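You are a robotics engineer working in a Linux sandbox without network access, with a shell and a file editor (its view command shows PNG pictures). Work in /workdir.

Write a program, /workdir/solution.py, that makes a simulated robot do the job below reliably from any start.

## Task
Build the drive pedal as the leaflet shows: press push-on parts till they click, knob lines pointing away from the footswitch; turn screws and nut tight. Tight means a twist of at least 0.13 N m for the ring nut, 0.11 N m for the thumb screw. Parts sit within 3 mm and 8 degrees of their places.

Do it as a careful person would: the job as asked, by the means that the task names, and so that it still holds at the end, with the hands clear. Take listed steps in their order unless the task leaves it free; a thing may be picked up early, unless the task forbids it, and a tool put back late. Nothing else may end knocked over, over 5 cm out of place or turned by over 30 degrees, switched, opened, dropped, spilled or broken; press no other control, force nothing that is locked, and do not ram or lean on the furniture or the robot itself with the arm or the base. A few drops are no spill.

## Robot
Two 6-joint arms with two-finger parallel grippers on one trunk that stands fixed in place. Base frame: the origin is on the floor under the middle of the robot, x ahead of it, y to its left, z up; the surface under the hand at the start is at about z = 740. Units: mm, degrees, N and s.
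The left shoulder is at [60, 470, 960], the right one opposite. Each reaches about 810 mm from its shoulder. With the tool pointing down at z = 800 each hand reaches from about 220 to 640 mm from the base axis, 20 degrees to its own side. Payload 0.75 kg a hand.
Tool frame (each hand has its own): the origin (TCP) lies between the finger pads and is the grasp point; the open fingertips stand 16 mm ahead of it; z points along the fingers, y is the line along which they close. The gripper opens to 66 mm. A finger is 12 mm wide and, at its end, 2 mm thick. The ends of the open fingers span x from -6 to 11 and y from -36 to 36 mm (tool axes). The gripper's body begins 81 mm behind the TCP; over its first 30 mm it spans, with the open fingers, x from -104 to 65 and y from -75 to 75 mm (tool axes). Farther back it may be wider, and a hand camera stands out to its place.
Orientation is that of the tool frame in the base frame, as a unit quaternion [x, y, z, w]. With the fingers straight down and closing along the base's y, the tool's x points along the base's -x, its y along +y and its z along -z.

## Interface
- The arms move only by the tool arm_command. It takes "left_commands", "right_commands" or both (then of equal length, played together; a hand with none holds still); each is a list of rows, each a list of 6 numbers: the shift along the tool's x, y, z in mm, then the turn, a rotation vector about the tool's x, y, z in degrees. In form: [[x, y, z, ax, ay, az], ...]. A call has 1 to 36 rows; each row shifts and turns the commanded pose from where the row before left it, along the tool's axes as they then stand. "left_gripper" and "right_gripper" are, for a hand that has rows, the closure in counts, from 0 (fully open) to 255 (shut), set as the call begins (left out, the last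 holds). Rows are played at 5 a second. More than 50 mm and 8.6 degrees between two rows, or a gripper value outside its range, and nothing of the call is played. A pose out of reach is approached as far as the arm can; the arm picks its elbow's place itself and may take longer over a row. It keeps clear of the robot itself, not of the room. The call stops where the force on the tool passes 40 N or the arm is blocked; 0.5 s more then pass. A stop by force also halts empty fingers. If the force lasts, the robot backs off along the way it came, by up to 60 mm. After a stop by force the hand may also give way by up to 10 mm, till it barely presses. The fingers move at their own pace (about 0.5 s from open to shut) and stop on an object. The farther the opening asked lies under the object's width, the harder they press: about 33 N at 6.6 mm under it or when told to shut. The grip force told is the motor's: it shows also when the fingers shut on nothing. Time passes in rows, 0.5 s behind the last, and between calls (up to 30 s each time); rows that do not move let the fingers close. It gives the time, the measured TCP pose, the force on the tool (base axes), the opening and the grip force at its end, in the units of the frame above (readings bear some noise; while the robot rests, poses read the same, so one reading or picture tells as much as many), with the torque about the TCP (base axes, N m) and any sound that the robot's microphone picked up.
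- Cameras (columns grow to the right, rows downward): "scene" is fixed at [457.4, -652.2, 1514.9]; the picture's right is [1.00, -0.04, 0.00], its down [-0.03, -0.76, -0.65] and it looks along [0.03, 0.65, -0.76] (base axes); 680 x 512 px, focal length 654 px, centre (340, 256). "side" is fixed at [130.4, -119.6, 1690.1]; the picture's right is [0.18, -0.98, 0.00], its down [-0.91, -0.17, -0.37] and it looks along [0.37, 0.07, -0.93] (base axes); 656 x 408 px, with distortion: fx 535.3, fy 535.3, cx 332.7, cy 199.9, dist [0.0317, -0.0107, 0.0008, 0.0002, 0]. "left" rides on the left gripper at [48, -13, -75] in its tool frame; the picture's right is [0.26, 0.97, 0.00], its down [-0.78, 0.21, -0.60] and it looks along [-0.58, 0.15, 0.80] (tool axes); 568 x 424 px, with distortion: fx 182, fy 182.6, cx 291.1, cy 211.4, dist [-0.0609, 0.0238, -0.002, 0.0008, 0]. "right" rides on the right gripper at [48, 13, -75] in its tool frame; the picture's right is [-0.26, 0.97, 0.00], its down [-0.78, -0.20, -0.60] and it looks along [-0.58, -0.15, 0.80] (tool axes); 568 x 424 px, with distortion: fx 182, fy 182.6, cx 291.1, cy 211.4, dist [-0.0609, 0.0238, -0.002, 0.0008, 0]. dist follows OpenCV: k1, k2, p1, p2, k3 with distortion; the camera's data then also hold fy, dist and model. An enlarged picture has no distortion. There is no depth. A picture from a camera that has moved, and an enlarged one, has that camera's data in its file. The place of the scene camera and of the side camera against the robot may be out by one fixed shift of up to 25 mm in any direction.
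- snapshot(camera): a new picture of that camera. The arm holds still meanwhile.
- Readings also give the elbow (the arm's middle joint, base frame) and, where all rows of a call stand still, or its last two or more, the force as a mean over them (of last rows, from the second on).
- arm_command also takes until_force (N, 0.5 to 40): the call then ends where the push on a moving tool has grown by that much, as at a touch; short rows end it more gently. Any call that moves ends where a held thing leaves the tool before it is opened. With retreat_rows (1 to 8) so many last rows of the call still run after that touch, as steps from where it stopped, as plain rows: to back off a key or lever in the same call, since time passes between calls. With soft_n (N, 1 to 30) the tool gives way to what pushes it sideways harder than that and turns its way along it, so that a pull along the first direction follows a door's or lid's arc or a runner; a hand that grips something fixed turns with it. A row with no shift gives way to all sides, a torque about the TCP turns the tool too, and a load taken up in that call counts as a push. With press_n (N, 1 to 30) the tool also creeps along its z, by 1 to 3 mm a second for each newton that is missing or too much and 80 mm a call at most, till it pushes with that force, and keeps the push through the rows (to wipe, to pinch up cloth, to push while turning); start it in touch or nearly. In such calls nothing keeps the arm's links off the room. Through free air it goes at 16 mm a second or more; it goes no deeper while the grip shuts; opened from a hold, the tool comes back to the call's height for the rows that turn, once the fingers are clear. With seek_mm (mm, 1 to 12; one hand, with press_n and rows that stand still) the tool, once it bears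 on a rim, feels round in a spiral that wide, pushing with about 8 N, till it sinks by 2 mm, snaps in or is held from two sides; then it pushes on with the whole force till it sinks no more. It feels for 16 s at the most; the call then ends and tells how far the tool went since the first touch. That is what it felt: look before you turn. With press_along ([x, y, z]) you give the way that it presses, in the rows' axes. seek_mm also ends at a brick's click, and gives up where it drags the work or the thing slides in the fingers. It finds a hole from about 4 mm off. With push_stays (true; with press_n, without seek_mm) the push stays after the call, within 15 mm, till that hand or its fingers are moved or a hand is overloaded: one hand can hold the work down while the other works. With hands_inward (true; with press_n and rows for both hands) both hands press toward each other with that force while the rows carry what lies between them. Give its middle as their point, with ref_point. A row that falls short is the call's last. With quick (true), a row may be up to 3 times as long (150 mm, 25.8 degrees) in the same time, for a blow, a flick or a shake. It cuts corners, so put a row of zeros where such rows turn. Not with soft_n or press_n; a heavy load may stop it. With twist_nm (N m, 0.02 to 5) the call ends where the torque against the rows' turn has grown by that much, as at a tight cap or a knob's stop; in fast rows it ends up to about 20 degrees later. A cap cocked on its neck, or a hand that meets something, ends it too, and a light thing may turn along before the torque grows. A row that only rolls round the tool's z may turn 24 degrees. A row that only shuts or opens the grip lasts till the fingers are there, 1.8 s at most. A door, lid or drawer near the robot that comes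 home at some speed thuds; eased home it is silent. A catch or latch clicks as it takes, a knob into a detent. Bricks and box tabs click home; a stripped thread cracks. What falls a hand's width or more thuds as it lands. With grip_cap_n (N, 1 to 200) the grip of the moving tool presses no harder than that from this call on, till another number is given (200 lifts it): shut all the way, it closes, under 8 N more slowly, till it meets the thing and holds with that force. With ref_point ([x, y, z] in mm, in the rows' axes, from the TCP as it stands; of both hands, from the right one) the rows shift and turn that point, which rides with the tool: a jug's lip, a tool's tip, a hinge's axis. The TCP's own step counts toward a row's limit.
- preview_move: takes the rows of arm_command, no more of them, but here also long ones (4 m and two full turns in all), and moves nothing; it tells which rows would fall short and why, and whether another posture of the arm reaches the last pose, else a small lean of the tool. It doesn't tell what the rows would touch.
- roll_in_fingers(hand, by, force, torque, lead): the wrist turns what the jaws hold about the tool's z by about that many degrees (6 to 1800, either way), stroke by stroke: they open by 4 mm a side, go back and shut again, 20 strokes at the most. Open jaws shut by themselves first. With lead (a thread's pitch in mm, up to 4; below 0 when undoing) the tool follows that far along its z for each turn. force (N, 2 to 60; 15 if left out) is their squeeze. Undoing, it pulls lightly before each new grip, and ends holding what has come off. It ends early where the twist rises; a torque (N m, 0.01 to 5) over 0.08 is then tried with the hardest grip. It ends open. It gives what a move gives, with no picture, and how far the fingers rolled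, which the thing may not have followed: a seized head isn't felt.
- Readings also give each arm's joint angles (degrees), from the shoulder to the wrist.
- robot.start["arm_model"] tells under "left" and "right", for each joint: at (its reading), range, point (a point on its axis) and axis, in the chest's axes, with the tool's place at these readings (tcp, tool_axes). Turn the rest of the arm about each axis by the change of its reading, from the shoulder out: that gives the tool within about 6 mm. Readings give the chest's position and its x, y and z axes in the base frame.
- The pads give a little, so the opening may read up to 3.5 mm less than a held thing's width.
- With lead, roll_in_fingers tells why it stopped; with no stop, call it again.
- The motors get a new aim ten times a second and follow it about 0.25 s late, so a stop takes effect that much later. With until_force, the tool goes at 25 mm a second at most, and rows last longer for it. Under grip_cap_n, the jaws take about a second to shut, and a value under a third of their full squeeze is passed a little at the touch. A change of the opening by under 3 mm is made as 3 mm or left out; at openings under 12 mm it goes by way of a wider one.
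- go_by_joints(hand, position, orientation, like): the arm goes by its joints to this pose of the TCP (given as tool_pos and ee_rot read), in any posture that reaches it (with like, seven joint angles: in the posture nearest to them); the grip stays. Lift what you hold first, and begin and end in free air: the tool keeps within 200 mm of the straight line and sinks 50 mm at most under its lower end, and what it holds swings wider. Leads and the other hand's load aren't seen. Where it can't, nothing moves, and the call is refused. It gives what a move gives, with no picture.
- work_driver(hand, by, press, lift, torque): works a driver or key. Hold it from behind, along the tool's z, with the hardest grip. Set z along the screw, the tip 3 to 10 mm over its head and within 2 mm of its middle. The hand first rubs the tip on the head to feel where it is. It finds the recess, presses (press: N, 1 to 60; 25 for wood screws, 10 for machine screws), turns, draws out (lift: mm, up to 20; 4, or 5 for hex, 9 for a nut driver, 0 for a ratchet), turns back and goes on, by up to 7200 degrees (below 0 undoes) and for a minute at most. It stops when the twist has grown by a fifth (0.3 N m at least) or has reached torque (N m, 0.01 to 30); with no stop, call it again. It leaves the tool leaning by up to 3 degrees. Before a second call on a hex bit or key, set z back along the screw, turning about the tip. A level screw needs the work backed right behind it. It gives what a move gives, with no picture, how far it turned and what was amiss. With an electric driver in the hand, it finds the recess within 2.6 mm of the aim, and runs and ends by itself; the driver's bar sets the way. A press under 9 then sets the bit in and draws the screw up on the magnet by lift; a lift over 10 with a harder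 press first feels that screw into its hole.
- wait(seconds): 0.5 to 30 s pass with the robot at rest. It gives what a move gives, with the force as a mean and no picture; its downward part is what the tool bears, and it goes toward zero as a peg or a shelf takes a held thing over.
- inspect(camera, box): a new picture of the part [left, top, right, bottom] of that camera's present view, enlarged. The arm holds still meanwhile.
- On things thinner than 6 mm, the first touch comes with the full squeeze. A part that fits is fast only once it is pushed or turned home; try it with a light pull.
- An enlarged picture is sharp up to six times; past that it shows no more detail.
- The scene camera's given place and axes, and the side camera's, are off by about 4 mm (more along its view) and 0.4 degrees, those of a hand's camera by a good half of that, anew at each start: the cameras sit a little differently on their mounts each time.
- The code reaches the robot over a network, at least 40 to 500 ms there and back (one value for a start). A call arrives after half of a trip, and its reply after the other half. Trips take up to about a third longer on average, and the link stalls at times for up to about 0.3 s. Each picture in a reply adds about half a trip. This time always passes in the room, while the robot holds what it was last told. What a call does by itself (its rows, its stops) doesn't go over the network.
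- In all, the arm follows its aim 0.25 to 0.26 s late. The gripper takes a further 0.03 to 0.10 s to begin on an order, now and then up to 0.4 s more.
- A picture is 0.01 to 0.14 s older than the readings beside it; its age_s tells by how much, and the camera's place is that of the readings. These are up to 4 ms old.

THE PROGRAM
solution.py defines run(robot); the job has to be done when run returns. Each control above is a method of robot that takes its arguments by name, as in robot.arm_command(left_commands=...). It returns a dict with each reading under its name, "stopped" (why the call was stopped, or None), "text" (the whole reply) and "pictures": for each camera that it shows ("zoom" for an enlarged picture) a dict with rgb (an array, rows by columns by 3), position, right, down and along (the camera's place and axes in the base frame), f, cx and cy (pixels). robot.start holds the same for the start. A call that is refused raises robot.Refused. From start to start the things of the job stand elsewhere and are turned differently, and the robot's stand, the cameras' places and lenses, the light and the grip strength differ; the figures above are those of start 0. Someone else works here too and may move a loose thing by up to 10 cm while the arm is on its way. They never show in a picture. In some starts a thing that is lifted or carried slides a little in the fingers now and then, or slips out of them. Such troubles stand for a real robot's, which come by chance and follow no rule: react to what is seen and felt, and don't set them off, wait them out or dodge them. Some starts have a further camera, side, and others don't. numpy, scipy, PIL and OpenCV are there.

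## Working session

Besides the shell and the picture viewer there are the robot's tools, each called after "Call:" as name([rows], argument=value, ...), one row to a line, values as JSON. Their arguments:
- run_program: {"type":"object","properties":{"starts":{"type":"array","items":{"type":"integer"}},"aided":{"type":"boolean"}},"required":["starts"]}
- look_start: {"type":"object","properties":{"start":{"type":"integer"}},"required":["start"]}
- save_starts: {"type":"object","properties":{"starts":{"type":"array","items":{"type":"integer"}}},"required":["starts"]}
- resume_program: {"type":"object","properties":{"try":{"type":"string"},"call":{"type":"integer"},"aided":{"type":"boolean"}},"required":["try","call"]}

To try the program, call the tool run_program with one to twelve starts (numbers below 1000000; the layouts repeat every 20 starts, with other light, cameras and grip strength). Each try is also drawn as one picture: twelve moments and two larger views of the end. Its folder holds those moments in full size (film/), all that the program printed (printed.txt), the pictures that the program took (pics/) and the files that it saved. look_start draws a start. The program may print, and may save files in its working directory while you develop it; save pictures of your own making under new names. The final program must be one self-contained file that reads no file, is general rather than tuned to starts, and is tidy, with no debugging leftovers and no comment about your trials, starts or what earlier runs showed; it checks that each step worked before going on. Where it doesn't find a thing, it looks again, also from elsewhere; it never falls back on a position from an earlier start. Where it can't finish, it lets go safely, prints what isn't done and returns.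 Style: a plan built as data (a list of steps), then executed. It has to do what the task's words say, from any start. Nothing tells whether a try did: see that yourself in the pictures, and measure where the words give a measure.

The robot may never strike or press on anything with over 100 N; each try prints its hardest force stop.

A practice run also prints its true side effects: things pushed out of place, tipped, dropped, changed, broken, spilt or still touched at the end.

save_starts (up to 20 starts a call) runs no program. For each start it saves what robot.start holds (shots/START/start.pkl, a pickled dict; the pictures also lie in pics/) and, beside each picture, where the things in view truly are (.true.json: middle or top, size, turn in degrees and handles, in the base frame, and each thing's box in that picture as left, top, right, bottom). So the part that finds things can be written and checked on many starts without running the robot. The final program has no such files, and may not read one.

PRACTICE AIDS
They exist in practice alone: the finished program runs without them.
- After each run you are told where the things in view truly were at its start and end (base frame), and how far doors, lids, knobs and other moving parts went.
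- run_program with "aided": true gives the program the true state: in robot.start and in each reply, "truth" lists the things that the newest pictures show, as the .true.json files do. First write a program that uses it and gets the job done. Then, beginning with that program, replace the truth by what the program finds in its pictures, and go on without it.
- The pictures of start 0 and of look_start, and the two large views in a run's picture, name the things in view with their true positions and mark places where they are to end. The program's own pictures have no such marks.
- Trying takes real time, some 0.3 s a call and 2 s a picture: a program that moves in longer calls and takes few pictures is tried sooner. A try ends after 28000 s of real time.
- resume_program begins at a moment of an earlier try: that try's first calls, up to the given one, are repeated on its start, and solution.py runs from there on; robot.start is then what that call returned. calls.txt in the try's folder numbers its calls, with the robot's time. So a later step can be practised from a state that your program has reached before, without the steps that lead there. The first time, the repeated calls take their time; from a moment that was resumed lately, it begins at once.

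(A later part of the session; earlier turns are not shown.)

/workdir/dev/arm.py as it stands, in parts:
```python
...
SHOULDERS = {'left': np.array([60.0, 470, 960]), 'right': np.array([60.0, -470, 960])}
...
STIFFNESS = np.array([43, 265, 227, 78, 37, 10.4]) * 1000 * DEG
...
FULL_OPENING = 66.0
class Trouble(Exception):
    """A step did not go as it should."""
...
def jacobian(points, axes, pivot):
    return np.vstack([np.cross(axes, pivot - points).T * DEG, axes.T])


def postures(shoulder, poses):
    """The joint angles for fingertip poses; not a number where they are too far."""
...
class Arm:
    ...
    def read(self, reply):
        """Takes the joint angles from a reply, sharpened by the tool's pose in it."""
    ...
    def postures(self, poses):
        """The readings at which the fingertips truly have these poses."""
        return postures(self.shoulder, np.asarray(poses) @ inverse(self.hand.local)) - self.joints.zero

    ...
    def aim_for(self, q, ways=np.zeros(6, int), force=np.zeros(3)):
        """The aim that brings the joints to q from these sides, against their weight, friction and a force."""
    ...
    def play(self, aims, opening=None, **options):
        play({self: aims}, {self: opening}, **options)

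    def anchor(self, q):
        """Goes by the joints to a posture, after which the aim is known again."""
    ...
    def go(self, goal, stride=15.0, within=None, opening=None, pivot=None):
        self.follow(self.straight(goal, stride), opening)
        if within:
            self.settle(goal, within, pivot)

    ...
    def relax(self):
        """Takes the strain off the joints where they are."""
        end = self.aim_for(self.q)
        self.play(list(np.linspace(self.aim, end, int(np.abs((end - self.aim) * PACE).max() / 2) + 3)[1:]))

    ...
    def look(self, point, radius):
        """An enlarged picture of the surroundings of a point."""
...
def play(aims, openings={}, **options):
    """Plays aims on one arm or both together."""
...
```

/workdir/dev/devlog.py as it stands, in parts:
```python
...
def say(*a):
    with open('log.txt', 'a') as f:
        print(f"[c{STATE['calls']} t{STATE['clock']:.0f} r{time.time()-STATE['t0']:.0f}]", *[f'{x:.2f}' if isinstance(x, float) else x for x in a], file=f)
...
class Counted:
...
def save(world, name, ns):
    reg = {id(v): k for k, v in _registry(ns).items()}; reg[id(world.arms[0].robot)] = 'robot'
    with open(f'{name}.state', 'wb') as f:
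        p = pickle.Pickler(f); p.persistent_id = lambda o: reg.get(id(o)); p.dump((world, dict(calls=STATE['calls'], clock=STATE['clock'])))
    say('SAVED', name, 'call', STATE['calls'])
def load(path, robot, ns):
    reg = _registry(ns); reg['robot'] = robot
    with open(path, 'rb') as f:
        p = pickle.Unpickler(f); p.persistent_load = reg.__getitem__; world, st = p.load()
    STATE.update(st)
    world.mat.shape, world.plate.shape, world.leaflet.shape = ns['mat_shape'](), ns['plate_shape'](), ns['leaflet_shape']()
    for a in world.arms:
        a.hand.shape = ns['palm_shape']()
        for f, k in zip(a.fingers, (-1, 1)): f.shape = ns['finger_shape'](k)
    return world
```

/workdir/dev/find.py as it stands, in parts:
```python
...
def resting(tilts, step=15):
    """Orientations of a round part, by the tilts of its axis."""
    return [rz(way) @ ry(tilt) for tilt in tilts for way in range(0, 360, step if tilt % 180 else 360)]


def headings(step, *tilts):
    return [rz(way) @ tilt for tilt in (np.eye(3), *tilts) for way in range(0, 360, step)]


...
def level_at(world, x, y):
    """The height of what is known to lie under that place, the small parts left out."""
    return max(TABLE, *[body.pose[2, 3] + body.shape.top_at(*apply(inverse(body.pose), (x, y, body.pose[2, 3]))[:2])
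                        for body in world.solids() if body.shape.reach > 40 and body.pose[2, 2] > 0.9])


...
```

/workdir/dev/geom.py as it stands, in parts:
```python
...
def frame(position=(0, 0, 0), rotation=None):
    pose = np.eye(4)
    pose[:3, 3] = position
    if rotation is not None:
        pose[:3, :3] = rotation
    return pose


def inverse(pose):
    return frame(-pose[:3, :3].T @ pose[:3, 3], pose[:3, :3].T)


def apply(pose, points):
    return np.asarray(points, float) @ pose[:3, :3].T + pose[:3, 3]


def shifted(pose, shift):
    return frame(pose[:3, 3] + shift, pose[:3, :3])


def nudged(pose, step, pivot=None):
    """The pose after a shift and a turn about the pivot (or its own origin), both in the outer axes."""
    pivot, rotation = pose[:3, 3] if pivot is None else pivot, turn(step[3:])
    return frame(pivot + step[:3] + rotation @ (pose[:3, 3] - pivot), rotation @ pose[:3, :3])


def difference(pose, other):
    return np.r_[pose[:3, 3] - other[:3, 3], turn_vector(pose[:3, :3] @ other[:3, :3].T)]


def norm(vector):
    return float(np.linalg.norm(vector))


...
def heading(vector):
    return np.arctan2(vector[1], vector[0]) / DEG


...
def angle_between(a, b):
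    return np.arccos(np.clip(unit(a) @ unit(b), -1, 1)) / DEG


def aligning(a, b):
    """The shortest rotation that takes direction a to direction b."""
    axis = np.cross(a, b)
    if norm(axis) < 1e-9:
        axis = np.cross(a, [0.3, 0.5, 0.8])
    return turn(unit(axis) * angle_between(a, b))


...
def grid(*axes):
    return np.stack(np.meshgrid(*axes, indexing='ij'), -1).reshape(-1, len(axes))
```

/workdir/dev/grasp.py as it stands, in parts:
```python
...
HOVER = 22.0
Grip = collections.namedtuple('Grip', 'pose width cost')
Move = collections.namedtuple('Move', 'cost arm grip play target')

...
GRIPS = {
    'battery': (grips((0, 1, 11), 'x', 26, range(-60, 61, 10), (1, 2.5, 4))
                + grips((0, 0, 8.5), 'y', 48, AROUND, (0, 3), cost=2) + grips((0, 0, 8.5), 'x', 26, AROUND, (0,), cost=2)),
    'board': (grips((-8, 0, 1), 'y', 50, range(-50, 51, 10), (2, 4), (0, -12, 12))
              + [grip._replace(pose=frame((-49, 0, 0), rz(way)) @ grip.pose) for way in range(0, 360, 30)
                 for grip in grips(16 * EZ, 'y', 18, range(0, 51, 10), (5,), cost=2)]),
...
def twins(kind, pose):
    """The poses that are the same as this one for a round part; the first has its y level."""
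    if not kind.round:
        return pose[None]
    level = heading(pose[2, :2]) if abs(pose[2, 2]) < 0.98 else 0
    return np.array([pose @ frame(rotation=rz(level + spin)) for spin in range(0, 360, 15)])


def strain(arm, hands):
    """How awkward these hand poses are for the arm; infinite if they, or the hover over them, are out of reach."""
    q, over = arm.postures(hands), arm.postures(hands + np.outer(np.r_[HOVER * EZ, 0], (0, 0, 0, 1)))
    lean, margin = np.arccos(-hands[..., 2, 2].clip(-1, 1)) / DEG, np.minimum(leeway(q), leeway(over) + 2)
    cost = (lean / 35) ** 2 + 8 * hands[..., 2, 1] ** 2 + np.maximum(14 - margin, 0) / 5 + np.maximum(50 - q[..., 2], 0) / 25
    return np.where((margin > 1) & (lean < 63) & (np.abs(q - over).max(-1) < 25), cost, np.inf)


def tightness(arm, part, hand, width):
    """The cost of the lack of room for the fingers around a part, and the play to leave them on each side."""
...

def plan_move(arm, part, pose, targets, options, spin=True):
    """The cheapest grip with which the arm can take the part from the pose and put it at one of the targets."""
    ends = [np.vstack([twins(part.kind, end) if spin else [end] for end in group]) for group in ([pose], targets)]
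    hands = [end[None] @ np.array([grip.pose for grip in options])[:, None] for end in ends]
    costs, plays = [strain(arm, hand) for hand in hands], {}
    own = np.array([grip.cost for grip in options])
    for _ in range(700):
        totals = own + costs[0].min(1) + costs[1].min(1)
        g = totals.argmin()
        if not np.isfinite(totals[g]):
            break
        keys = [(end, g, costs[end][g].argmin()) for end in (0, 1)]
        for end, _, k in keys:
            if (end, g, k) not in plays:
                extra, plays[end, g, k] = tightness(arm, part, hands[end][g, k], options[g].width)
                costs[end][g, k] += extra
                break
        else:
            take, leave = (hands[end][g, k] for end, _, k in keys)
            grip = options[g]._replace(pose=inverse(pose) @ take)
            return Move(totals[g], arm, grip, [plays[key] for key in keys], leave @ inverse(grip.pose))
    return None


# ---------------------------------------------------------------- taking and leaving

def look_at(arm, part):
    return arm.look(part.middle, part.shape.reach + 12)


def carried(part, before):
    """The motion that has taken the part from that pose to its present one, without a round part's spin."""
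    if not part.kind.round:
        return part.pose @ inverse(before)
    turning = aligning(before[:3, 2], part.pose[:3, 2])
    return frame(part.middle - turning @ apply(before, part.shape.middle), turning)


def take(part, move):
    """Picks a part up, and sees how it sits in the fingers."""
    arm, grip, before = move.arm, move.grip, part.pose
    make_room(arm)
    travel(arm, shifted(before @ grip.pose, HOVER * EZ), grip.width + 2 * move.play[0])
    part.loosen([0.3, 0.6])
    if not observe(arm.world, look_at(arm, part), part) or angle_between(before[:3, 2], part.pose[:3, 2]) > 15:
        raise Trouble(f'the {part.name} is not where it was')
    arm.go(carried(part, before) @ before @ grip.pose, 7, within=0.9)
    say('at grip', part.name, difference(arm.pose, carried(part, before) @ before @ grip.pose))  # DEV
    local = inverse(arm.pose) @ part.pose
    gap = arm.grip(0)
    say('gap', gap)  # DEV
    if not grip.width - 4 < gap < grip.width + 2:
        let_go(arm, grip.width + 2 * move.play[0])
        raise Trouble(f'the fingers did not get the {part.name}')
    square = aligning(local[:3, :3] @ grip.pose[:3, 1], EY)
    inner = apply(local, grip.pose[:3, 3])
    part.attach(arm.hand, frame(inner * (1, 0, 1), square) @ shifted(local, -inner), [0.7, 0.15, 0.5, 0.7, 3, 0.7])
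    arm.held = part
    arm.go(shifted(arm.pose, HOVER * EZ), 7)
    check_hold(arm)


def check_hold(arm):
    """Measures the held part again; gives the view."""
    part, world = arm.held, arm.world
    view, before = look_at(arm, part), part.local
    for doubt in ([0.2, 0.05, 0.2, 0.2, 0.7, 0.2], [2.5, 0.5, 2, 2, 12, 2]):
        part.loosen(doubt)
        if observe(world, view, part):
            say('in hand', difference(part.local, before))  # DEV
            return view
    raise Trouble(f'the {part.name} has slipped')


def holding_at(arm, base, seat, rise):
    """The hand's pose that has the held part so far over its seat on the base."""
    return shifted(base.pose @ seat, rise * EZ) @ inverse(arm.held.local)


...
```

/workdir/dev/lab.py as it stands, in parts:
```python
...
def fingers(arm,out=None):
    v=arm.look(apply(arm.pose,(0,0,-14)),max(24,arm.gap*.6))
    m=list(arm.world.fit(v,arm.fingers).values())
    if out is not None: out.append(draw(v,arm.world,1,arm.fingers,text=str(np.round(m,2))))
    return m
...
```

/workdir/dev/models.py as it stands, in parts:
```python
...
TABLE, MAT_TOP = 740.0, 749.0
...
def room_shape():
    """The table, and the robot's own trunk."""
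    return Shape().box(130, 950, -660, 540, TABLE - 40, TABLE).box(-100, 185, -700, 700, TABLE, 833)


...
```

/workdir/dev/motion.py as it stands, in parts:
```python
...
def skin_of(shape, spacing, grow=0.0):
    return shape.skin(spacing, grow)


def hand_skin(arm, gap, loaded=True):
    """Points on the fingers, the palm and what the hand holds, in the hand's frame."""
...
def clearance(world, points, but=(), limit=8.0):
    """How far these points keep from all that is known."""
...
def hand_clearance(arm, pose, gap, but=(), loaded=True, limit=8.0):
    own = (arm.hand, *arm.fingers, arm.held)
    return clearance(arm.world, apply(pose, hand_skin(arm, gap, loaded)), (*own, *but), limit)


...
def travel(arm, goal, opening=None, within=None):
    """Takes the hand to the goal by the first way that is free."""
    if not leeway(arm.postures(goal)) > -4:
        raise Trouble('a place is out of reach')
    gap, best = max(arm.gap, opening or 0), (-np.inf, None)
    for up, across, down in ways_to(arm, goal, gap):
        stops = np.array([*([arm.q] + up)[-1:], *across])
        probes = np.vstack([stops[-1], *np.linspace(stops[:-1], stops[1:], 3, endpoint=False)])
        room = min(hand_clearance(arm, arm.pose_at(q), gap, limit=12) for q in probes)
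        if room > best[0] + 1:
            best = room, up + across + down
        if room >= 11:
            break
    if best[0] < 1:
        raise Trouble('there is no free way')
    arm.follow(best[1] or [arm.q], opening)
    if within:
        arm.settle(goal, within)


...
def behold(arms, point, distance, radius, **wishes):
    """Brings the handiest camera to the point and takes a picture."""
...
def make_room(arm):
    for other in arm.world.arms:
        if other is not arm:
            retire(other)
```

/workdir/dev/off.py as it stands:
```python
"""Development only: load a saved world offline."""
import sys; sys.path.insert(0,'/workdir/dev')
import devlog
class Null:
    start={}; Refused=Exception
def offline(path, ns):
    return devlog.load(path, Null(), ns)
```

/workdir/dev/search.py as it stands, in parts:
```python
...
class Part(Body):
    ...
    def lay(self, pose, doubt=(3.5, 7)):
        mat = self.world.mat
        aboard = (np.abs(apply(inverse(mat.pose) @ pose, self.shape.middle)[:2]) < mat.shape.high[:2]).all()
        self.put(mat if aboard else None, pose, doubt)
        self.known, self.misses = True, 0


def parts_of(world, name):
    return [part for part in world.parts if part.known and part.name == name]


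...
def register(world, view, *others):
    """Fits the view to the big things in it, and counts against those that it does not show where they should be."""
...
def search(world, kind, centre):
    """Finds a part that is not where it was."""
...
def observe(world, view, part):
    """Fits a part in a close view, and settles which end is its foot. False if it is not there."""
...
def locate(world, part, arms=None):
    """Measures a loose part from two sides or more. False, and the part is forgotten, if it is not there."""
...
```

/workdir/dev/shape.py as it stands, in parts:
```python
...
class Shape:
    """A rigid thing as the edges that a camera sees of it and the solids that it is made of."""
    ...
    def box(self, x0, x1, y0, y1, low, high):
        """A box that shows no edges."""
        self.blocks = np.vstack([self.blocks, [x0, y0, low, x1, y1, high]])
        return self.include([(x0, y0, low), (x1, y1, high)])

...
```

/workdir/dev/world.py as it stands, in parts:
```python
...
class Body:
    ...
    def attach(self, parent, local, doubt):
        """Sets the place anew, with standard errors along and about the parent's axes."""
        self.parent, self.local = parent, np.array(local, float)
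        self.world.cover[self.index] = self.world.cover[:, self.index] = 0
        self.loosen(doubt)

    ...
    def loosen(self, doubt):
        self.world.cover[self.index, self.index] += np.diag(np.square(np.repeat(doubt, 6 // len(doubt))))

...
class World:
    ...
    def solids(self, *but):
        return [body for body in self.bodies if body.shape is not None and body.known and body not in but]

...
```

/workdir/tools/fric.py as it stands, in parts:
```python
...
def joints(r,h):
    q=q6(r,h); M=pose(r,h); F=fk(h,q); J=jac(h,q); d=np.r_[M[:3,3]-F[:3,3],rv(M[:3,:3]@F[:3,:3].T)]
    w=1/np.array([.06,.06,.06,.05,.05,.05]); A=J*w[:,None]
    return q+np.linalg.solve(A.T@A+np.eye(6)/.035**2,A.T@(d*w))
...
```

```bash
cd /workdir; python - <<'E'
p='dev/models.py'; s=open(p).read()
s=s.replace('''    """The table, and the robot's own trunk."""
    return Shape().box(130, 950, -660, 540, TABLE - 40, TABLE).box(-100, 185, -700, 700, TABLE, 833)
''','''    """The table, the robot's own trunk, and the table's far corners, where other things lie."""
    s = Shape().box(130, 950, -660, 540, TABLE - 40, TABLE).box(-100, 185, -700, 700, TABLE, 833)
    return s.box(490, 950, 295, 540, TABLE, 815).box(490, 950, -660, -485, TABLE, 815)
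''')
open(p,'w').write(s)
p='dev/devlog.py'; s=open(p).read()
s=s.replace("    for a in world.arms:\n        a.hand.shape","    world.room.shape = ns['room_shape']()\n    for a in world.arms:\n        a.hand.shape")
open(p,'w').write(s)

p='dev/grasp.py'; s=open(p).read()
a=s.index('def plan_move'); b=s.index('# ---------------------------------------------------------------- taking and leaving')
s=s[:a]+'''class Station:
    """What it costs an arm to have each grip on a part at one of some poses. The fingers' room is worked out as needed."""

    def __init__(self, arm, part, poses, extras=0.0, spin=True, options=None):
        self.arm, self.part, self.plays = arm, part, {}
        self.options = options or GRIPS[part.name]
        self.poses = np.vstack([twins(part.kind, pose) if spin else [pose] for pose in poses])
        self.hands = self.poses[None] @ np.array([grip.pose for grip in self.options])[:, None]
        self.costs = np.full(self.hands.shape[:2], np.inf)
        usable = (self.hands[..., 2, 2] < -0.45) & (np.abs(self.hands[..., 2, 1]) < 0.6)
        self.costs[usable] = strain(arm, self.hands[usable])
        self.costs += np.repeat(np.broadcast_to(extras, len(poses)), len(self.poses) // len(poses))

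    def checked(self, g):
        """Whether the room for the cheapest use of this grip had been counted in; now it is."""
        k = self.costs[g].argmin()
        if (g, k) in self.plays:
            return True
        extra, self.plays[g, k] = tightness(self.arm, self.part, self.hands[g, k], self.options[g].width)
        self.costs[g, k] += extra
        return False


def plan_move(start, end):
    """The cheapest grip with which the part can be taken at one station and left at the other."""
    own = np.array([grip.cost for grip in start.options])
    for _ in range(600):
        totals = own + start.costs.min(1) + end.costs.min(1)
        g = totals.argmin()
        if not np.isfinite(totals[g]):
            break
        if start.checked(g) and end.checked(g):
            i, k = start.costs[g].argmin(), end.costs[g].argmin()
            return Move(totals[g], start.arm, start.options[g], start.poses[i], end.poses[k], start.plays[g, i], end.plays[g, k])
    return NO_MOVE


def cheapest(moves):
    return min(moves, key=lambda move: move.cost)


def resting_at(kind, point):
    """The poses in which a part may be left lying at that place."""
    lying = resting((90,), 30) if kind.round and kind.name != 'washer' else []
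    standing = [] if kind.wires else [np.eye(3)] if kind.round else headings(30)
    return [frame(point - (rest[2] @ kind.skin.T).min() * EZ - rest @ kind.shape.middle, rest) for rest in standing + lying]


def free_places(world, part, points, count):
    """The roomiest of the points, which come with costs of their own, for a part to be left at; and their costs."""
    others = [body for body in (world.mat, world.plate, *world.parts) if body.known and body is not part]
    skin = np.vstack([apply(body.pose, skin_of(body.shape, 6)) for body in others])
    costs = []
    for point, cost in points:
        gaps = np.linalg.norm((skin - point)[:, :2], axis=1) - 0.3 * (skin[:, 2] - point[2] - 12).clip(0)
        room = gaps[skin[:, 2] > point[2] + 2].min() - part.shape.reach
        costs.append(cost + max(30 - room, 0) / 6 if room > 3 else np.inf)
    chosen = []
    for k in np.argsort(costs):
        if np.isfinite(costs[k]) and len(chosen) < count and all(norm(points[k][0] - other) > 45 for other, _ in chosen):
            chosen.append((points[k][0], costs[k]))
    return chosen


def stopovers(world, part):
    """Poses on the bare table in which a part can be left and taken anew, with their costs."""
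    points = [(np.array([x, y, TABLE]), math.hypot(x - 550, y + 270) / 150) for x in range(530, 620, 20) for y in range(-410, 160, 20)]
    points = [(point, cost) for point, cost in points if level_at(world, *point[:2]) == TABLE]
    places = free_places(world, part, points, 1)
    places += free_places(world, part, [(np.array([x, y, level_at(world, x, y)]), abs(y) / 200) for x, y in MIDWAY], 1)
    return [(pose, cost) for point, cost in places for pose in resting_at(part.kind, point)]


def route(part, seats, spin=True):
    """The next move that takes a part towards one of its seats, and whether it gets there."""
    arms = part.world.arms
    starts, ends = [[Station(arm, part, poses, 0, spins) for arm in arms] for poses, spins in (([part.pose], spin), (seats, spin))]
    direct = cheapest(map(plan_move, starts, ends))
    say('direct', part.name, direct.cost)  # DEV
    if direct.cost < 6:
        return direct, True
    poses, extras = [], []
    for pose, cost in stopovers(part.world, part):
        onward = cheapest(plan_move(Station(end.arm, part, [pose], 0, spin), end) for end in ends)
        poses.append(pose), extras.append(cost + min(onward.cost, 25 + angle_between(pose[:3, 2], EZ) / 20))
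    first = cheapest(plan_move(Station(arm, part, [part.pose]), Station(arm, part, poses, extras)) for arm in arms)
    say('by stopover', first.cost)  # DEV
    if not np.isfinite(min(direct.cost, first.cost)):
        raise Trouble(f'the {part.name} cannot be gripped where it lies')
    return (direct, True) if direct.cost < first.cost + 1 else (first, False)


'''+s[b:]
s=s.replace("Move = collections.namedtuple('Move', 'cost arm grip play target')","Move = collections.namedtuple('Move', 'cost arm grip start end first_play last_play')\nNO_MOVE = Move(np.inf, *[None] * 6)\nMIDWAY = grid(range(280, 400, 20), range(-40, 41, 20))")
a=s.index('def take(part, move)')
s=s[:a]+'''def take(part, move):
    """Picks a part up, and sees how it sits in the fingers."""
    arm, grip, before = move.arm, move.grip, part.pose
    opening = grip.width + 2 * move.first_play
    make_room(arm)
    travel(arm, shifted(move.start @ grip.pose, HOVER * EZ), opening)
    part.loosen([0.3, 0.6])
    if not observe(arm.world, look_at(arm, part), part) or angle_between(before[:3, 2], part.pose[:3, 2]) > 15:
        raise Trouble(f'the {part.name} is not where it was')
    start = carried(part, before) @ move.start
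    arm.go(start @ grip.pose, 7, within=0.9)
    say('at grip', part.name, difference(arm.pose, start @ grip.pose), 'cost', move.cost, 'z', grip.pose[:3, 2], arm.pose[:3, 2], grip.pose[:3, 3])  # DEV
    local = inverse(arm.pose) @ start
    gap = arm.grip(0)
    say('gap', gap, grip.width)  # DEV
    if not grip.width - 4 < gap < grip.width + 2:
        let_go(arm, opening)
        raise Trouble(f'the fingers did not get the {part.name}')
    square = aligning(local[:3, :3] @ grip.pose[:3, 1], EY)
    inner = apply(local, grip.pose[:3, 3])
    part.attach(arm.hand, frame(inner * (1, 0, 1), square) @ shifted(local, -inner), [0.7, 0.15, 0.5, 0.7, 3, 0.7])
    arm.held = part
    arm.go(shifted(arm.pose, HOVER * EZ), 7)
    check_hold(arm)


def check_hold(arm):
    """Measures the held part again; gives the view."""
    part, world = arm.held, arm.world
    view, before = look_at(arm, part), part.local
    for doubt in ([0.2, 0.05, 0.2, 0.2, 0.7, 0.2], [2.5, 0.5, 2, 2, 12, 2]):
        part.loosen(doubt)
        if register(world, view, part).get(part, 0) >= 0.4:
            say('in hand', difference(part.local, before))  # DEV
            return view
    raise Trouble(f'the {part.name} has slipped')


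def holding_at(arm, pose, rise=0.0):
    """The hand's pose that has the held part so far over that pose."""
    return shifted(pose, rise * EZ) @ inverse(arm.held.local)


def let_go(arm, opening):
    """Opens the fingers and lifts the hand."""
    part, arm.held = arm.held, None
    if part:
        part.lay(part.pose, (1.5, 4))
    arm.grip(opening)
    arm.go(shifted(arm.pose, HOVER * EZ), 6)


def set_down(move):
    arm = move.arm
    travel(arm, holding_at(arm, move.end, HOVER))
    check_hold(arm)
    arm.go(holding_at(arm, move.end, -0.3), 6)
    say('set down', difference(arm.held.pose, move.end))  # DEV
    let_go(arm, move.grip.width + 2 * move.last_play)


def pin_down(part):
    """Makes sure of where a loose part is, and searches for it if it has gone; gives the part."""
    world = part.world
    for _ in range(3):
        if part.known and locate(world, part):
            return part
        search(world, part.kind, part.middle)
        part = parts_of(world, part.name)[-1]
    raise Trouble(f'the {part.name} cannot be made out')


def fetch(part, seats, spin=True):
    """Takes a part in a grip that suits one of its seats, setting it down on the way if that needs another grip."""
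    for _ in range(4):
        part = pin_down(part)
        move, final = route(part, seats, spin)
        take(part, move)
        if final:
            return part, move
        set_down(move)
    raise Trouble(f'the {part.name} cannot be turned the right way')
'''
open(p,'w').write(s)

p='dev/motion.py'; s=open(p).read()
s=s.replace('''        raise Trouble('a place is out of reach')
    gap, best''','''        raise Trouble('a place is out of reach')
    if arm.astray:
        arm.go(shifted(arm.pose, 30 * EZ), 8)
        arm.anchor(arm.q)
    gap, best''')
open(p,'w').write(s)
E
cat > dev/mat.py <<'E'
from grasp import *  # DEV


# ---------------------------------------------------------------- bringing the work mat within reach, and back

NEAR_PLACE = frame((370, -145, MAT_TOP))
PUSH_STANCES = [rx(sway) @ ry(180 - lean) @ rz(flip) for sway in (0, -15, 15, -28, 28) for lean in (0, -10, 10, 20, 30) for flip in (0, 180)]


def in_the_way(world, part):
    """Whether a part is not wholly on the mat, and lies where the mat is to pass."""
    mat, skin = world.mat, apply(part.pose, skin_of(part.shape, 3))
    half, here, there = mat.shape.high[:2], mat.pose[:2, 3], NEAR_PLACE[:2, 3]
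    if skin[:, 2].min() > MAT_TOP - 2.5 and (np.abs(apply(inverse(mat.pose), part.middle)[:2]) < half - 7).all():
        return False
    low, high = there - half - 22, (here[0] + half[0] - 12, max(here[1], there[1]) + half[1] + 15)
    return bool(((skin[:, :2] > low) & (skin[:, :2] < high)).all(1).any())


def park(part):
    """Puts a part on the mat, if possible upright, where it will be easy to take later."""
    world, poses, extras = part.world, [], []
    moves, edge = [], world.mat.shape.high[:2] - 0.7 * part.shape.reach - 10
    for arm in world.arms:
        points = [(apply(world.mat.pose, (*place, 0)), max(norm(apply(NEAR_PLACE, (*place, 0)) - SHOULDERS['right']) - 560, 0) / 60)
                  for place in grid(np.linspace(-edge[0], edge[0], 13), np.linspace(-edge[1], edge[1], 35))]
        points = [(point, cost + max(norm((point - arm.shoulder)[:2]) - 540, 0) / 25) for point, cost in points]
        rests = [(pose, cost) for point, cost in free_places(world, part, points, 2) for pose in resting_at(part.kind, point)]
        extras = [cost + angle_between(pose[:3, 2], EZ) / 20 + abs(heading(pose[:3, 0])) / 90 * (not part.kind.round) for pose, cost in rests]
        moves.append(plan_move(Station(arm, part, [part.pose]), Station(arm, part, [pose for pose, _ in rests], extras)))
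    move = cheapest(moves)
    if move is NO_MOVE:
        raise Trouble(f'the {part.name} cannot be gripped where it lies')
    take(part, move)
    set_down(move)


def clear_the_way(world):
    for _ in range(16):
        blocking = [part for part in world.parts if part.known and in_the_way(world, part)]
        if not blocking:
            return
        part = pin_down(blocking[0])
        if in_the_way(world, part):
            park(part)
    raise Trouble('the way of the mat is not clear')


def pushing_pose(arm, points, way, length):
    """The best pose in which shut fingers touch the mat's edge at one of the points, to push it that way; and the point."""
    best, skin = (np.inf, None, None), hand_skin(arm, 0.0)
    for stance in PUSH_STANCES:
        rotation = rz(heading(way)) @ stance
        turned = skin @ rotation.T
        turned[:, 2] -= (lowest := turned[:, 2].min())
        front, overhang = [(turned[turned[:, 2] < height] @ way).max() for height in (7, 22)]
        for rank, point in enumerate(points):
            pose = frame(point * (1, 1, 0) + (TABLE + 2.2 - lowest) * EZ - front * way, rotation)
            cost = strain(arm, np.array([shifted(pose, -6 * way), shifted(pose, length * way)])).max()
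            cost += 0.3 * rank + (overhang - front) ** 2 / 25
            if cost < best[0] and hand_clearance(arm, shifted(pose, 3 * EZ - 6 * way), 0.0, limit=4) > 3:
                best = cost, pose, point
    if best[1] is None:
        raise Trouble('the edge of the mat cannot be reached')
    return best[1:]


class Push:
    """One hand's share in pushing the mat. What the hand lags behind is turned into a force along the way."""

    def __init__(self, arm, pose, way, length):
        self.arm, self.start, self.way, self.length = arm, pose, way, length
        self.force, self.goal, self.last = 0.0, -6.0, -6.0

    @property
    def gone(self):
        return (self.arm.pose[:3, 3] - self.start[:3, 3]) @ self.way

    def aims(self, limit):
        arm, gone = self.arm, self.gone
        levers = self.way @ jacobian(arm.joints.points, arm.joints.axes, arm.pose[:3, 3])[:3] / DEG
        self.force = max(self.force + (self.goal - gone) / (DEG * (levers ** 2 / STIFFNESS).sum()), 0)
        if self.force > 32:
            raise Trouble('the mat does not move')
        step = min(0.8 * (self.length - gone), 30 if gone > self.last + 6 else 12, limit - gone)
        self.goal, self.last = gone + max(step, 0), gone
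        before, after = arm.postures([shifted(self.start, (self.goal + back) * self.way) for back in (-1, 0)])
        aim = arm.aim_for(after, np.sign(after - before).astype(int), self.force * self.way)
        return [arm.aim + (aim - arm.aim) * share for share in (0.12, 0.35, 0.62, 0.87, 1, 1)]


def shove(world, pushes):
    """Pushes the mat with the fingertips till each hand has gone its length."""
    for push in pushes:
        travel(push.arm, shifted(push.start, HOVER * EZ - 6 * push.way), 0)
    register(world, pushes[0].arm.look(pushes[0].start[:3, 3] + 30 * pushes[0].way, 70))
    for push in pushes:
        push.arm.go(shifted(push.start, -6 * push.way), 7, within=1.2)
    try:
        for _ in range(40):
            lacks = [push.length - push.gone for push in pushes]
            say('shove', np.array(lacks), np.array([[p.force, *difference(p.arm.pose, p.start)[:3]] for p in pushes]).ravel())  # DEV
            if max(lacks) < 0.6:
                break
            play({push.arm: push.aims(push.length - max(lacks) + 32) for push in pushes})
    finally:
        for push in pushes:
            push.length = push.gone
        for push in pushes:
            push.arm.relax()
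            push.arm.go(shifted(push.arm.pose, 8 * EZ - 5 * push.way), 6)
            push.arm.go(shifted(push.arm.pose, HOVER * EZ), 10)


def refind_mat(world, doubt):
    """Measures the mat and the plate on it again, after they may have moved."""
    world.mat.loosen([doubt, doubt, 0.05, 0.02, 0.02, doubt / 4])
    world.plate.loosen([0.3, 0.3, 0, 0, 0, 0.2])
    seen = 0
    for y, arm in zip((20, -40, 90, -110), itertools.cycle(world.arms)):
        arm.grip(FULL_OPENING)
        view = behold([arm], apply(world.mat.pose, (0, y, 0)), 270, 220, way=(0.2, -0.4 * np.sign(arm.shoulder[1]), -1))
        seen += register(world, view).get(world.mat, 0) >= 0.4
        if seen == 2:
            return
    raise Trouble('the work mat is not to be seen')


def move_mat(world, goal, axes, within):
    """Slides the mat to the goal: across with both hands, lengthwise with one."""
    mat, (left, right) = world.mat, world.arms
    for axis in axes:
        motion, pushes, marks = goal @ inverse(mat.pose), [], []
        rows = {left: [(0, y) for y in range(255, 150, -15) if y + mat.pose[1, 3] < 215], right: [(0, y) for y in range(-235, -120, 15)]}
        if axis == 1:
            rows = {left if motion[:3, :3][1] @ mat.pose[:3, 3] + motion[1, 3] < mat.pose[1, 3] else right: [(x, 0) for x in (0, -15, 15, -30)]}
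        for arm, places in rows.items():
            point = apply(mat.pose, (*places[0], 0))
            length = (apply(motion, point) - point) @ mat.pose[:3, axis]
            sign = np.sign(length)
            way, edge = sign * mat.pose[:3, axis], -sign * mat.shape.high[axis] * mat.pose[:3, axis]
            pose, point = pushing_pose(arm, [apply(mat.pose, (*place, 0)) + edge for place in places], way, abs(length))
            pushes.append(Push(arm, pose, way, (apply(motion, point) - point) @ way))
            marks.append(point)
        if max(push.length for push in pushes) < within:
            continue
        if len(pushes) == 1:
            make_room(pushes[0].arm)
        try:
            shove(world, pushes)
        finally:
            steps = [push.way * max(push.length, 0) for push in pushes]
            spin = heading(marks[0] + steps[0] - marks[-1] - steps[-1]) - heading(marks[0] - marks[-1]) if axis == 0 else 0
            mat.local = nudged(mat.local, np.r_[steps[0], 0, 0, spin], marks[0])
            size = max(map(norm, steps))
            for part in world.parts:
                if not part.fitted:
                    part.loosen([min(size / 40, 2)] * 2)
        refind_mat(world, 2 + size / 25)
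        say('mat', difference(mat.pose, goal))  # DEV
E
cat > /tmp/t.py <<'E'
import sys,time; sys.path.insert(0,'/workdir/dev')
import mat, off
from mat import *
import mat as M
w=off.offline('/workdir/runs/021_start0/found.state',vars(M))
M.take=lambda p,m:print(p.name,m.arm.side,round(m.cost,1),m.grip.pose[:3,2],m.end[:3,3],m.end[:3,2],m.first_play,m.last_play) or p.lay(m.end)
M.set_down=lambda m:0
for p in w.parts:
    if in_the_way(w,p):
        t=time.time(); park(p); print(time.time()-t)
M.shove=lambda w,ps:[print(p.arm.side,p.start[:3,3],p.start[:3,2],p.way,p.length) for p in ps]
M.refind_mat=lambda *a:0; M.make_room=lambda a:0
home=w.mat.pose.copy()
t=time.time(); move_mat(w,NEAR_PLACE,(0,1),8); print(time.time()-t,w.mat.pose[:3,3])
for p in w.parts:
    seat={'battery':(-63,0,7),'board':(15,0,13),'shell':(0,0,7)}.get(p.name)
    if seat:
        t=time.time(); m,f=route(p,[w.plate.pose@frame(seat)]); print(p.name,f,m.cost,m.arm.side,m.grip.pose[:3,2],m.grip.pose[:3,3],time.time()-t)
        if p.name=='board': board=p
board.attach(w.plate,frame((15,0,13)),[0])
for p in w.parts:
    if p.kind.wires and p.name!='screw':
        t=time.time(); m,f=route(p,[board.pose@frame((-1,0,7))]); print(p.name,f,m.cost,m.arm.side,m.grip.pose[:3,2],m.grip.pose[:3,3],(m.end@m.grip.pose)[:3,2],time.time()-t)
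move_mat(w,home,(1,0),2)
E
cd /tmp; python t.py; cat log.txt | tail -20
```

```text
battery left 3.8 [ 0.    0.17 -0.98] [446.27 189.32 748.92] [0. 0. 1.] 3.5 3.5
0.48003101348876953
cap right 4.0 [ 0.64  0.   -0.77] [ 451.57 -167.14  749.01] [0. 0. 1.] 3.5 3.5
2.475153684616089Traceback (most recent call last):
  File "/tmp/t.py", line 14, in <module>
    t=time.time(); move_mat(w,NEAR_PLACE,(0,1),8); print(time.time()-t,w.mat.pose[:3,3])
                   ~~~~~~~~^^^^^^^^^^^^^^^^^^^^^^
  File "/workdir/dev/mat.py", line 142, in move_mat
    pose, point = pushing_pose(arm, [apply(mat.pose, (*place, 0)) + edge for place in places], way, abs(length))
                  ~~~~~~~~~~~~^^^^^^^^^^^^^^^^^^^^^^^^^^^^^^^^^^^^^^^^^^^^^^^^^^^^^^^^^^^^^^^^^^^^^^^^^^^^^^^^^^
  File "/workdir/dev/mat.py", line 64, in pushing_pose
    raise Trouble('the edge of the mat cannot be reached')
arm.Trouble: the edge of the mat cannot be reached
cat: log.txt: No such file or directory
```

```bash
cd /tmp; cat > t2.py <<'E'
import sys,time; sys.path.insert(0,'/workdir/dev')
import off
from mat import *
import mat as M
w=off.offline('/workdir/runs/021_start0/found.state',vars(M))
for arm,y in zip(w.arms,(255,-235)):
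    way=-EX; point=apply(w.mat.pose,(115,y,0)); skin=hand_skin(arm,0.0)
    for st in PUSH_STANCES:
        R=rz(180)@st; t=skin@R.T; lo=t[:,2].min(); t[:,2]-=lo
        front=(t[t[:,2]<7]@way).max()
        pose=frame(point*(1,1,0)+(TABLE+2.2-lo)*EZ-front*way,R)
        c=strain(arm,np.array([shifted(pose,-6*way),shifted(pose,160*way)]))
        if np.isfinite(c).all():
            pts=apply(shifted(pose,3*EZ-6*way),skin)
            print(arm.side,R[:,2].round(2),R[:,0].round(2),c,[(b.name,round(b.shape.clearance(apply(inverse(b.pose),pts),4),1)) for b in w.solids(arm.hand,*arm.fingers) if b.shape.clearance(apply(inverse(b.pose),pts),4)<4])
E
python t2.py
```

```text
right [ 0.17 -0.   -0.98] [ 0.98 -0.    0.17] [2.85 0.08] []
right [ 0.17  0.25 -0.95] [-0.98  0.04 -0.17] [2.91 1.16] []
right [ 0.17  0.46 -0.87] [-0.98  0.08 -0.15] [4.51 2.48] []
```

```bash
cd /workdir; sed -i 's/for lean in (0, -10, 10, 20, 30) for flip/for lean in range(-40, 41, 10) for flip/' dev/mat.py; cd /tmp; python t.py; cat log.txt | tail -20
```

```text
battery left 3.8 [ 0.    0.17 -0.98] [446.27 189.32 748.92] [0. 0. 1.] 3.5 3.5
0.45260119438171387
cap right 4.0 [ 0.64  0.   -0.77] [ 451.57 -167.14  749.01] [0. 0. 1.] 3.5 3.5
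2.4222145080566406
left [656.8  193.29 744.7 ] [ 0.5  -0.   -0.87] [-1.  0.  0.] 160.86498740608644
right [ 651.67 -296.69  743.4 ] [ 0.17  0.25 -0.95] [-1.  0.  0.] 158.42739094805682
left [370.42 224.24 743.05] [ 0.   -0.17 -0.98] [ 0. -1.  0.] 84.1382749888659
0.5195024013519287 [ 370.42 -145.    749.03]
shell True 7.695385225702412e-05 right [ 0.  0. -1.] [ 0.  0. 12.] 0.01557159423828125
board True 1.6038875705008047 right [ 0.34  0.   -0.94] [-6.63  0.   -2.76] 0.03449606895446777
battery True 2.395028343533553 right [ 0.    0.17 -0.98] [0.   1.69 7.06] 0.08429312705993652
lamp False 4.5452550435619825 right [1. 0. 0.] [2. 0. 8.] [-0. -0. -1.] 9.483350276947021
yellow capacitor True 0.00018510424976395033 right [ 0.  0. -1.] [0.  0.  3.7] [-0.  0. -1.] 0.043443918228149414
blue capacitor False 6.120494097582613 right [ 0.  1. -0.] [-3.   3.   5.2] [ 0.26 -0.   -0.97] 11.31693172454834
transistor False 5.45757478502738 right [1. 0. 0.] [2. 0. 4.] [-0. -0. -1.] 11.53858232498169
transistor True 5.397550330622963 right [ 0.87  0.   -0.5 ] [0.87 0.   5.5 ] [ 0.    0.87 -0.5 ] 0.8200080394744873
transistor True 4.696206413408259 right [ 0.64  0.   -0.77] [0.64 0.   5.23] [ 0.64 -0.   -0.77] 0.1555931568145752
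right [ 370.42 -429.7   743.88] [-0.    0.34 -0.94] [-0.  1. -0.] 83.91673372003686
left [249.12 193.92 742.2 ] [ 0. -0. -1.] [ 1. -0. -0.] 160.86584284978545
right [ 249.12 -296.08  742.2 ] [ 0. -0. -1.] [ 1. -0. -0.] 158.42827669744824
[c171 t496 r3] mat [ 0.42 84.14  0.01 -0.02  0.01 -0.  ]
[c171 t496 r4] mat [ 0.42 -0.    0.03 -0.02  0.01 -0.  ]
[c171 t496 r4] direct shell 0.00
[c171 t496 r4] direct board 1.60
[c171 t496 r4] direct battery 2.40
[c171 t496 r4] direct lamp inf
[c171 t496 r13] by stopover 4.55
[c171 t496 r13] direct yellow capacitor 0.00
[c171 t496 r14] direct blue capacitor inf
[c171 t496 r25] by stopover 6.12
[c171 t496 r26] direct transistor inf
[c171 t496 r36] by stopover 5.46
[c171 t496 r37] direct transistor 5.40
[c171 t496 r37] direct transistor 4.70
[c171 t496 r37] mat [-159.6     0.      0.04    0.     -0.      0.29]
[c171 t496 r38] mat [ 0.   -0.57  0.   -0.    0.    0.  ]
```

```bash
cd /workdir; cat > solution.py <<'E'
import sys; sys.path.insert(0,'/workdir/dev')
import mat as M, devlog
from mat import *
def run(robot):
    w=devlog.load('/workdir/runs/021_start0/found.state',devlog.Counted(robot),vars(M))
    w.home=w.mat.pose.copy()
    clear_the_way(w)
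    devlog.save(w,'parked',vars(M))
    move_mat(w,NEAR_PLACE,(0,1),8)
    devlog.save(w,'near',vars(M))
E
```

```text
(no output)
```

Call:
resume_program(try="021_start0", call=171)

```text
start 0: the program crashed; ended at 710 s after 82 calls; force stops 0; side effects: none; picture: runs/023_start0/film.png
truly, at the start (base frame, mm): block battery middle [395.0, 115.0, 753.0], turned -48.0 degrees; circuit board middle [530.0, 126.0, 781.0], turned -90.0 degrees; pedal shell middle [530.0, 40.0, 766.0], turned -90.0 degrees; nylon washer middle [545.0, -150.0, 758.0], turned -90.0 degrees; transistor middle [543.0, -234.0, 753.0], turned -134.0 degrees; transistor middle [674.0, -281.0, 745.0], turned -11.0 degrees; transistor middle [559.0, -126.0, 753.0], turned 75.0 degrees; blue capacitor middle [533.0, -165.0, 754.0], turned -156.0 degrees; yellow capacitor middle [615.0, -282.0, 766.0], turned -90.0 degrees; red lamp middle [585.0, -308.0, 753.0], turned 54.0 degrees; ring nut middle [545.0, -205.0, 761.0], turned -90.0 degrees; footswitch cap middle [402.0, -141.0, 751.0], turned 76.0 degrees; pointer knob middle [509.0, -202.0, 757.0], turned -177.0 degrees; pointer knob middle [424.0, -260.0, 757.0], turned 173.0 degrees; pointer knob middle [465.0, -331.0, 757.0], turned -53.0 degrees; thumb screw middle [587.0, -228.0, 757.0], turned 124.0 degrees
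truly, at the end (base frame, mm): block battery middle [321.0, -143.0, 757.0], turned 46.0 degrees; circuit board middle [488.0, 140.0, 781.0], turned -105.0 degrees; pedal shell middle [464.0, 57.0, 766.0], turned -106.0 degrees; nylon washer middle [427.0, -128.0, 758.0], turned -106.0 degrees; transistor middle [407.0, -208.0, 754.0], turned 28.0 degrees; transistor middle [674.0, -281.0, 745.0], turned -11.0 degrees; transistor middle [448.0, -109.0, 754.0], turned 58.0 degrees; blue capacitor middle [414.0, -140.0, 754.0], turned 10.0 degrees; yellow capacitor middle [459.0, -274.0, 766.0], turned -105.0 degrees; red lamp middle [428.0, -290.0, 753.0], turned 33.0 degrees; ring nut middle [412.0, -181.0, 761.0], turned -105.0 degrees; footswitch cap middle [342.0, -215.0, 755.0], turned -73.0 degrees; pointer knob middle [381.0, -170.0, 757.0], turned 168.0 degrees; pointer knob middle [284.0, -204.0, 757.0], turned 158.0 degrees; pointer knob middle [306.0, -283.0, 757.0], turned -67.0 degrees; thumb screw middle [449.0, -213.0, 757.0], turned 111.0 degrees
Traceback (most recent call last):
  File "solution.py", line 9, in run
    move_mat(w,NEAR_PLACE,(0,1),8)
    ~~~~~~~~^^^^^^^^^^^^^^^^^^^^^^
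  File "/workdir/dev/mat.py", line 159, in move_mat
    refind_mat(world, 2 + size / 25)
    ~~~~~~~~~~^^^^^^^^^^^^^^^^^^^^^^
  File "/workdir/dev/mat.py", line 126, in refind_mat
    raise Trouble('the work mat is not to be seen')
arm.Trouble: the work mat is not to be seen
```

```bash
cd /workdir; cat runs/023_start0/log.txt | cut -c1-190
```

```text
[c173 t502 r5] v1 r mat:0.58/0.3 battery:0.74/3.0 chi 7
[c175 t508 r11] v2 r mat:0.66/0.6 board:0.80/1.0 chi 16
[c175 t508 r11] v3 r mat:0.87/0.2 board:0.83/0.6 battery:0.67/0.0 chi 5
[c178 t520 r20] v4 r mat:0.86/0.5 battery:0.54/3.0 chi 26
[c180 t528 r28] v5 r mat:0.57/0.6 battery:0.66/1.4 chi 11
[c186 t540 r38] at grip battery [-0.13 -0.09  0.54  0.22  0.29  0.01] cost 6.83 z [-0.5   0.   -0.87] [ 0.55  0.32 -0.77] [-1.5  0.   5.9]
[c187 t542 r39]   new keys {'right_mean force': '[2.43, 7.3, -0.11]', 'left_mean force': '[0.16, -0.24, -0.22]'}
[c187 t542 r39] gap 47.50 48
[c189 t544 r43] v6 r mat:0.64/0.4 battery:0.47/0.4 chi 5
[c189 t544 r43] in hand [-0.04 -0.06 -0.   -0.65  0.52 -0.43]
[c192 t559 r58] v7 r mat:0.43/0.2 battery:0.46/0.2 chi 1
[c192 t559 r58] in hand [-0.03  0.01  0.1  -0.15 -0.1   0.05]
[c193 t562 r63] set down [-1.2   0.22  0.53  0.16  0.45  0.47]
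[c197 t571 r71] v8 r mat:0.90/0.0 cap:0.48/0.7 chi 1
[c199 t575 r74] v9 r mat:0.63/0.6 cap:0.66/0.6 chi 4
[c201 t580 r79] v10 r mat:0.77/0.4 cap:0.77/0.6 chi 2
[c204 t587 r84] at grip cap [0.14 0.28 0.57 0.33 0.14 0.26] cost 3.91 z [ 0.64  0.   -0.77] [ 0.74 -0.19 -0.64] [0.64 0.   4.23]
[c205 t589 r85] gap 20.60 22
[c207 t591 r89] v11 r mat:0.70/0.7 cap:0.86/0.4 chi 13
[c207 t591 r89] in hand [-0.23 -0.06 -0.22 -0.24 -0.14 -0.2 ]
[c210 t603 r102] v12 r cap:0.86/0.3 chi 0
[c210 t603 r102] in hand [ 0.04  0.01 -0.02 -0.07  0.31 -0.06]
[c211 t606 r108] set down [-0.97  1.43  1.06  0.32  0.22  0.23]
[c213 t610 r113] SAVED parked call 213
[c217 t628 r126] v13 l mat:0.38/0.4 chi 2
[c222 t639 r133] shove [166.23 164.37] [ 0.    5.38 -0.78 -0.32  0.    5.93 -0.08 -0.34]
[c223 t641 r139] shove [156.03 156.66] [ 0.   -4.8   2.3   3.45  0.   -1.78 -1.42  1.92]
[c224 t643 r152] shove [128.45 131.6 ] [  0.65 -32.39   0.12   8.41   1.71 -26.85  -3.98   4.87]
[c225 t645 r165] shove [101.11 105.11] [  1.55 -59.74  -1.53   8.55   3.65 -53.33  -2.45   5.51]
[c226 t647 r178] shove [73.02 74.2 ] [  2.11 -87.83  -2.03   8.38   4.98 -84.23   0.2    5.87]
[c227 t649 r190] shove [43.65 46.72] [   2.08 -117.2    -2.49    8.4     4.65 -111.7     2.25    5.81]
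[c228 t651 r204] shove [16.65 18.58] [   2.33 -144.2    -1.99    8.42    5.56 -139.83    4.42    6.07]
[c229 t653 r217] shove [3.45 2.82] [   3.12 -157.41   -2.87    8.2     6.22 -155.59    6.3     4.99]
[c230 t655 r230] shove [ 1.23 -0.04] [   3.17 -159.63   -3.3     8.4     5.9  -158.45    6.31    5.69]
[c231 t657 r239] shove [-0.49 -1.29] [   3.39 -161.35   -3.63    8.31    5.69 -159.7     6.02    5.6 ]
[c241 t679 r284] v14 l mat:0.19/12.7 chi 11
[c245 t690 r292] v15 r shell:0.49/49.6 chi 43
[c249 t700 r300] v16 l shell:0.41/4.4 chi 37
[c253 t709 r307] v17 r shell:0.69/0.9 chi 3
```

View /workdir/runs/023_start0/film.png

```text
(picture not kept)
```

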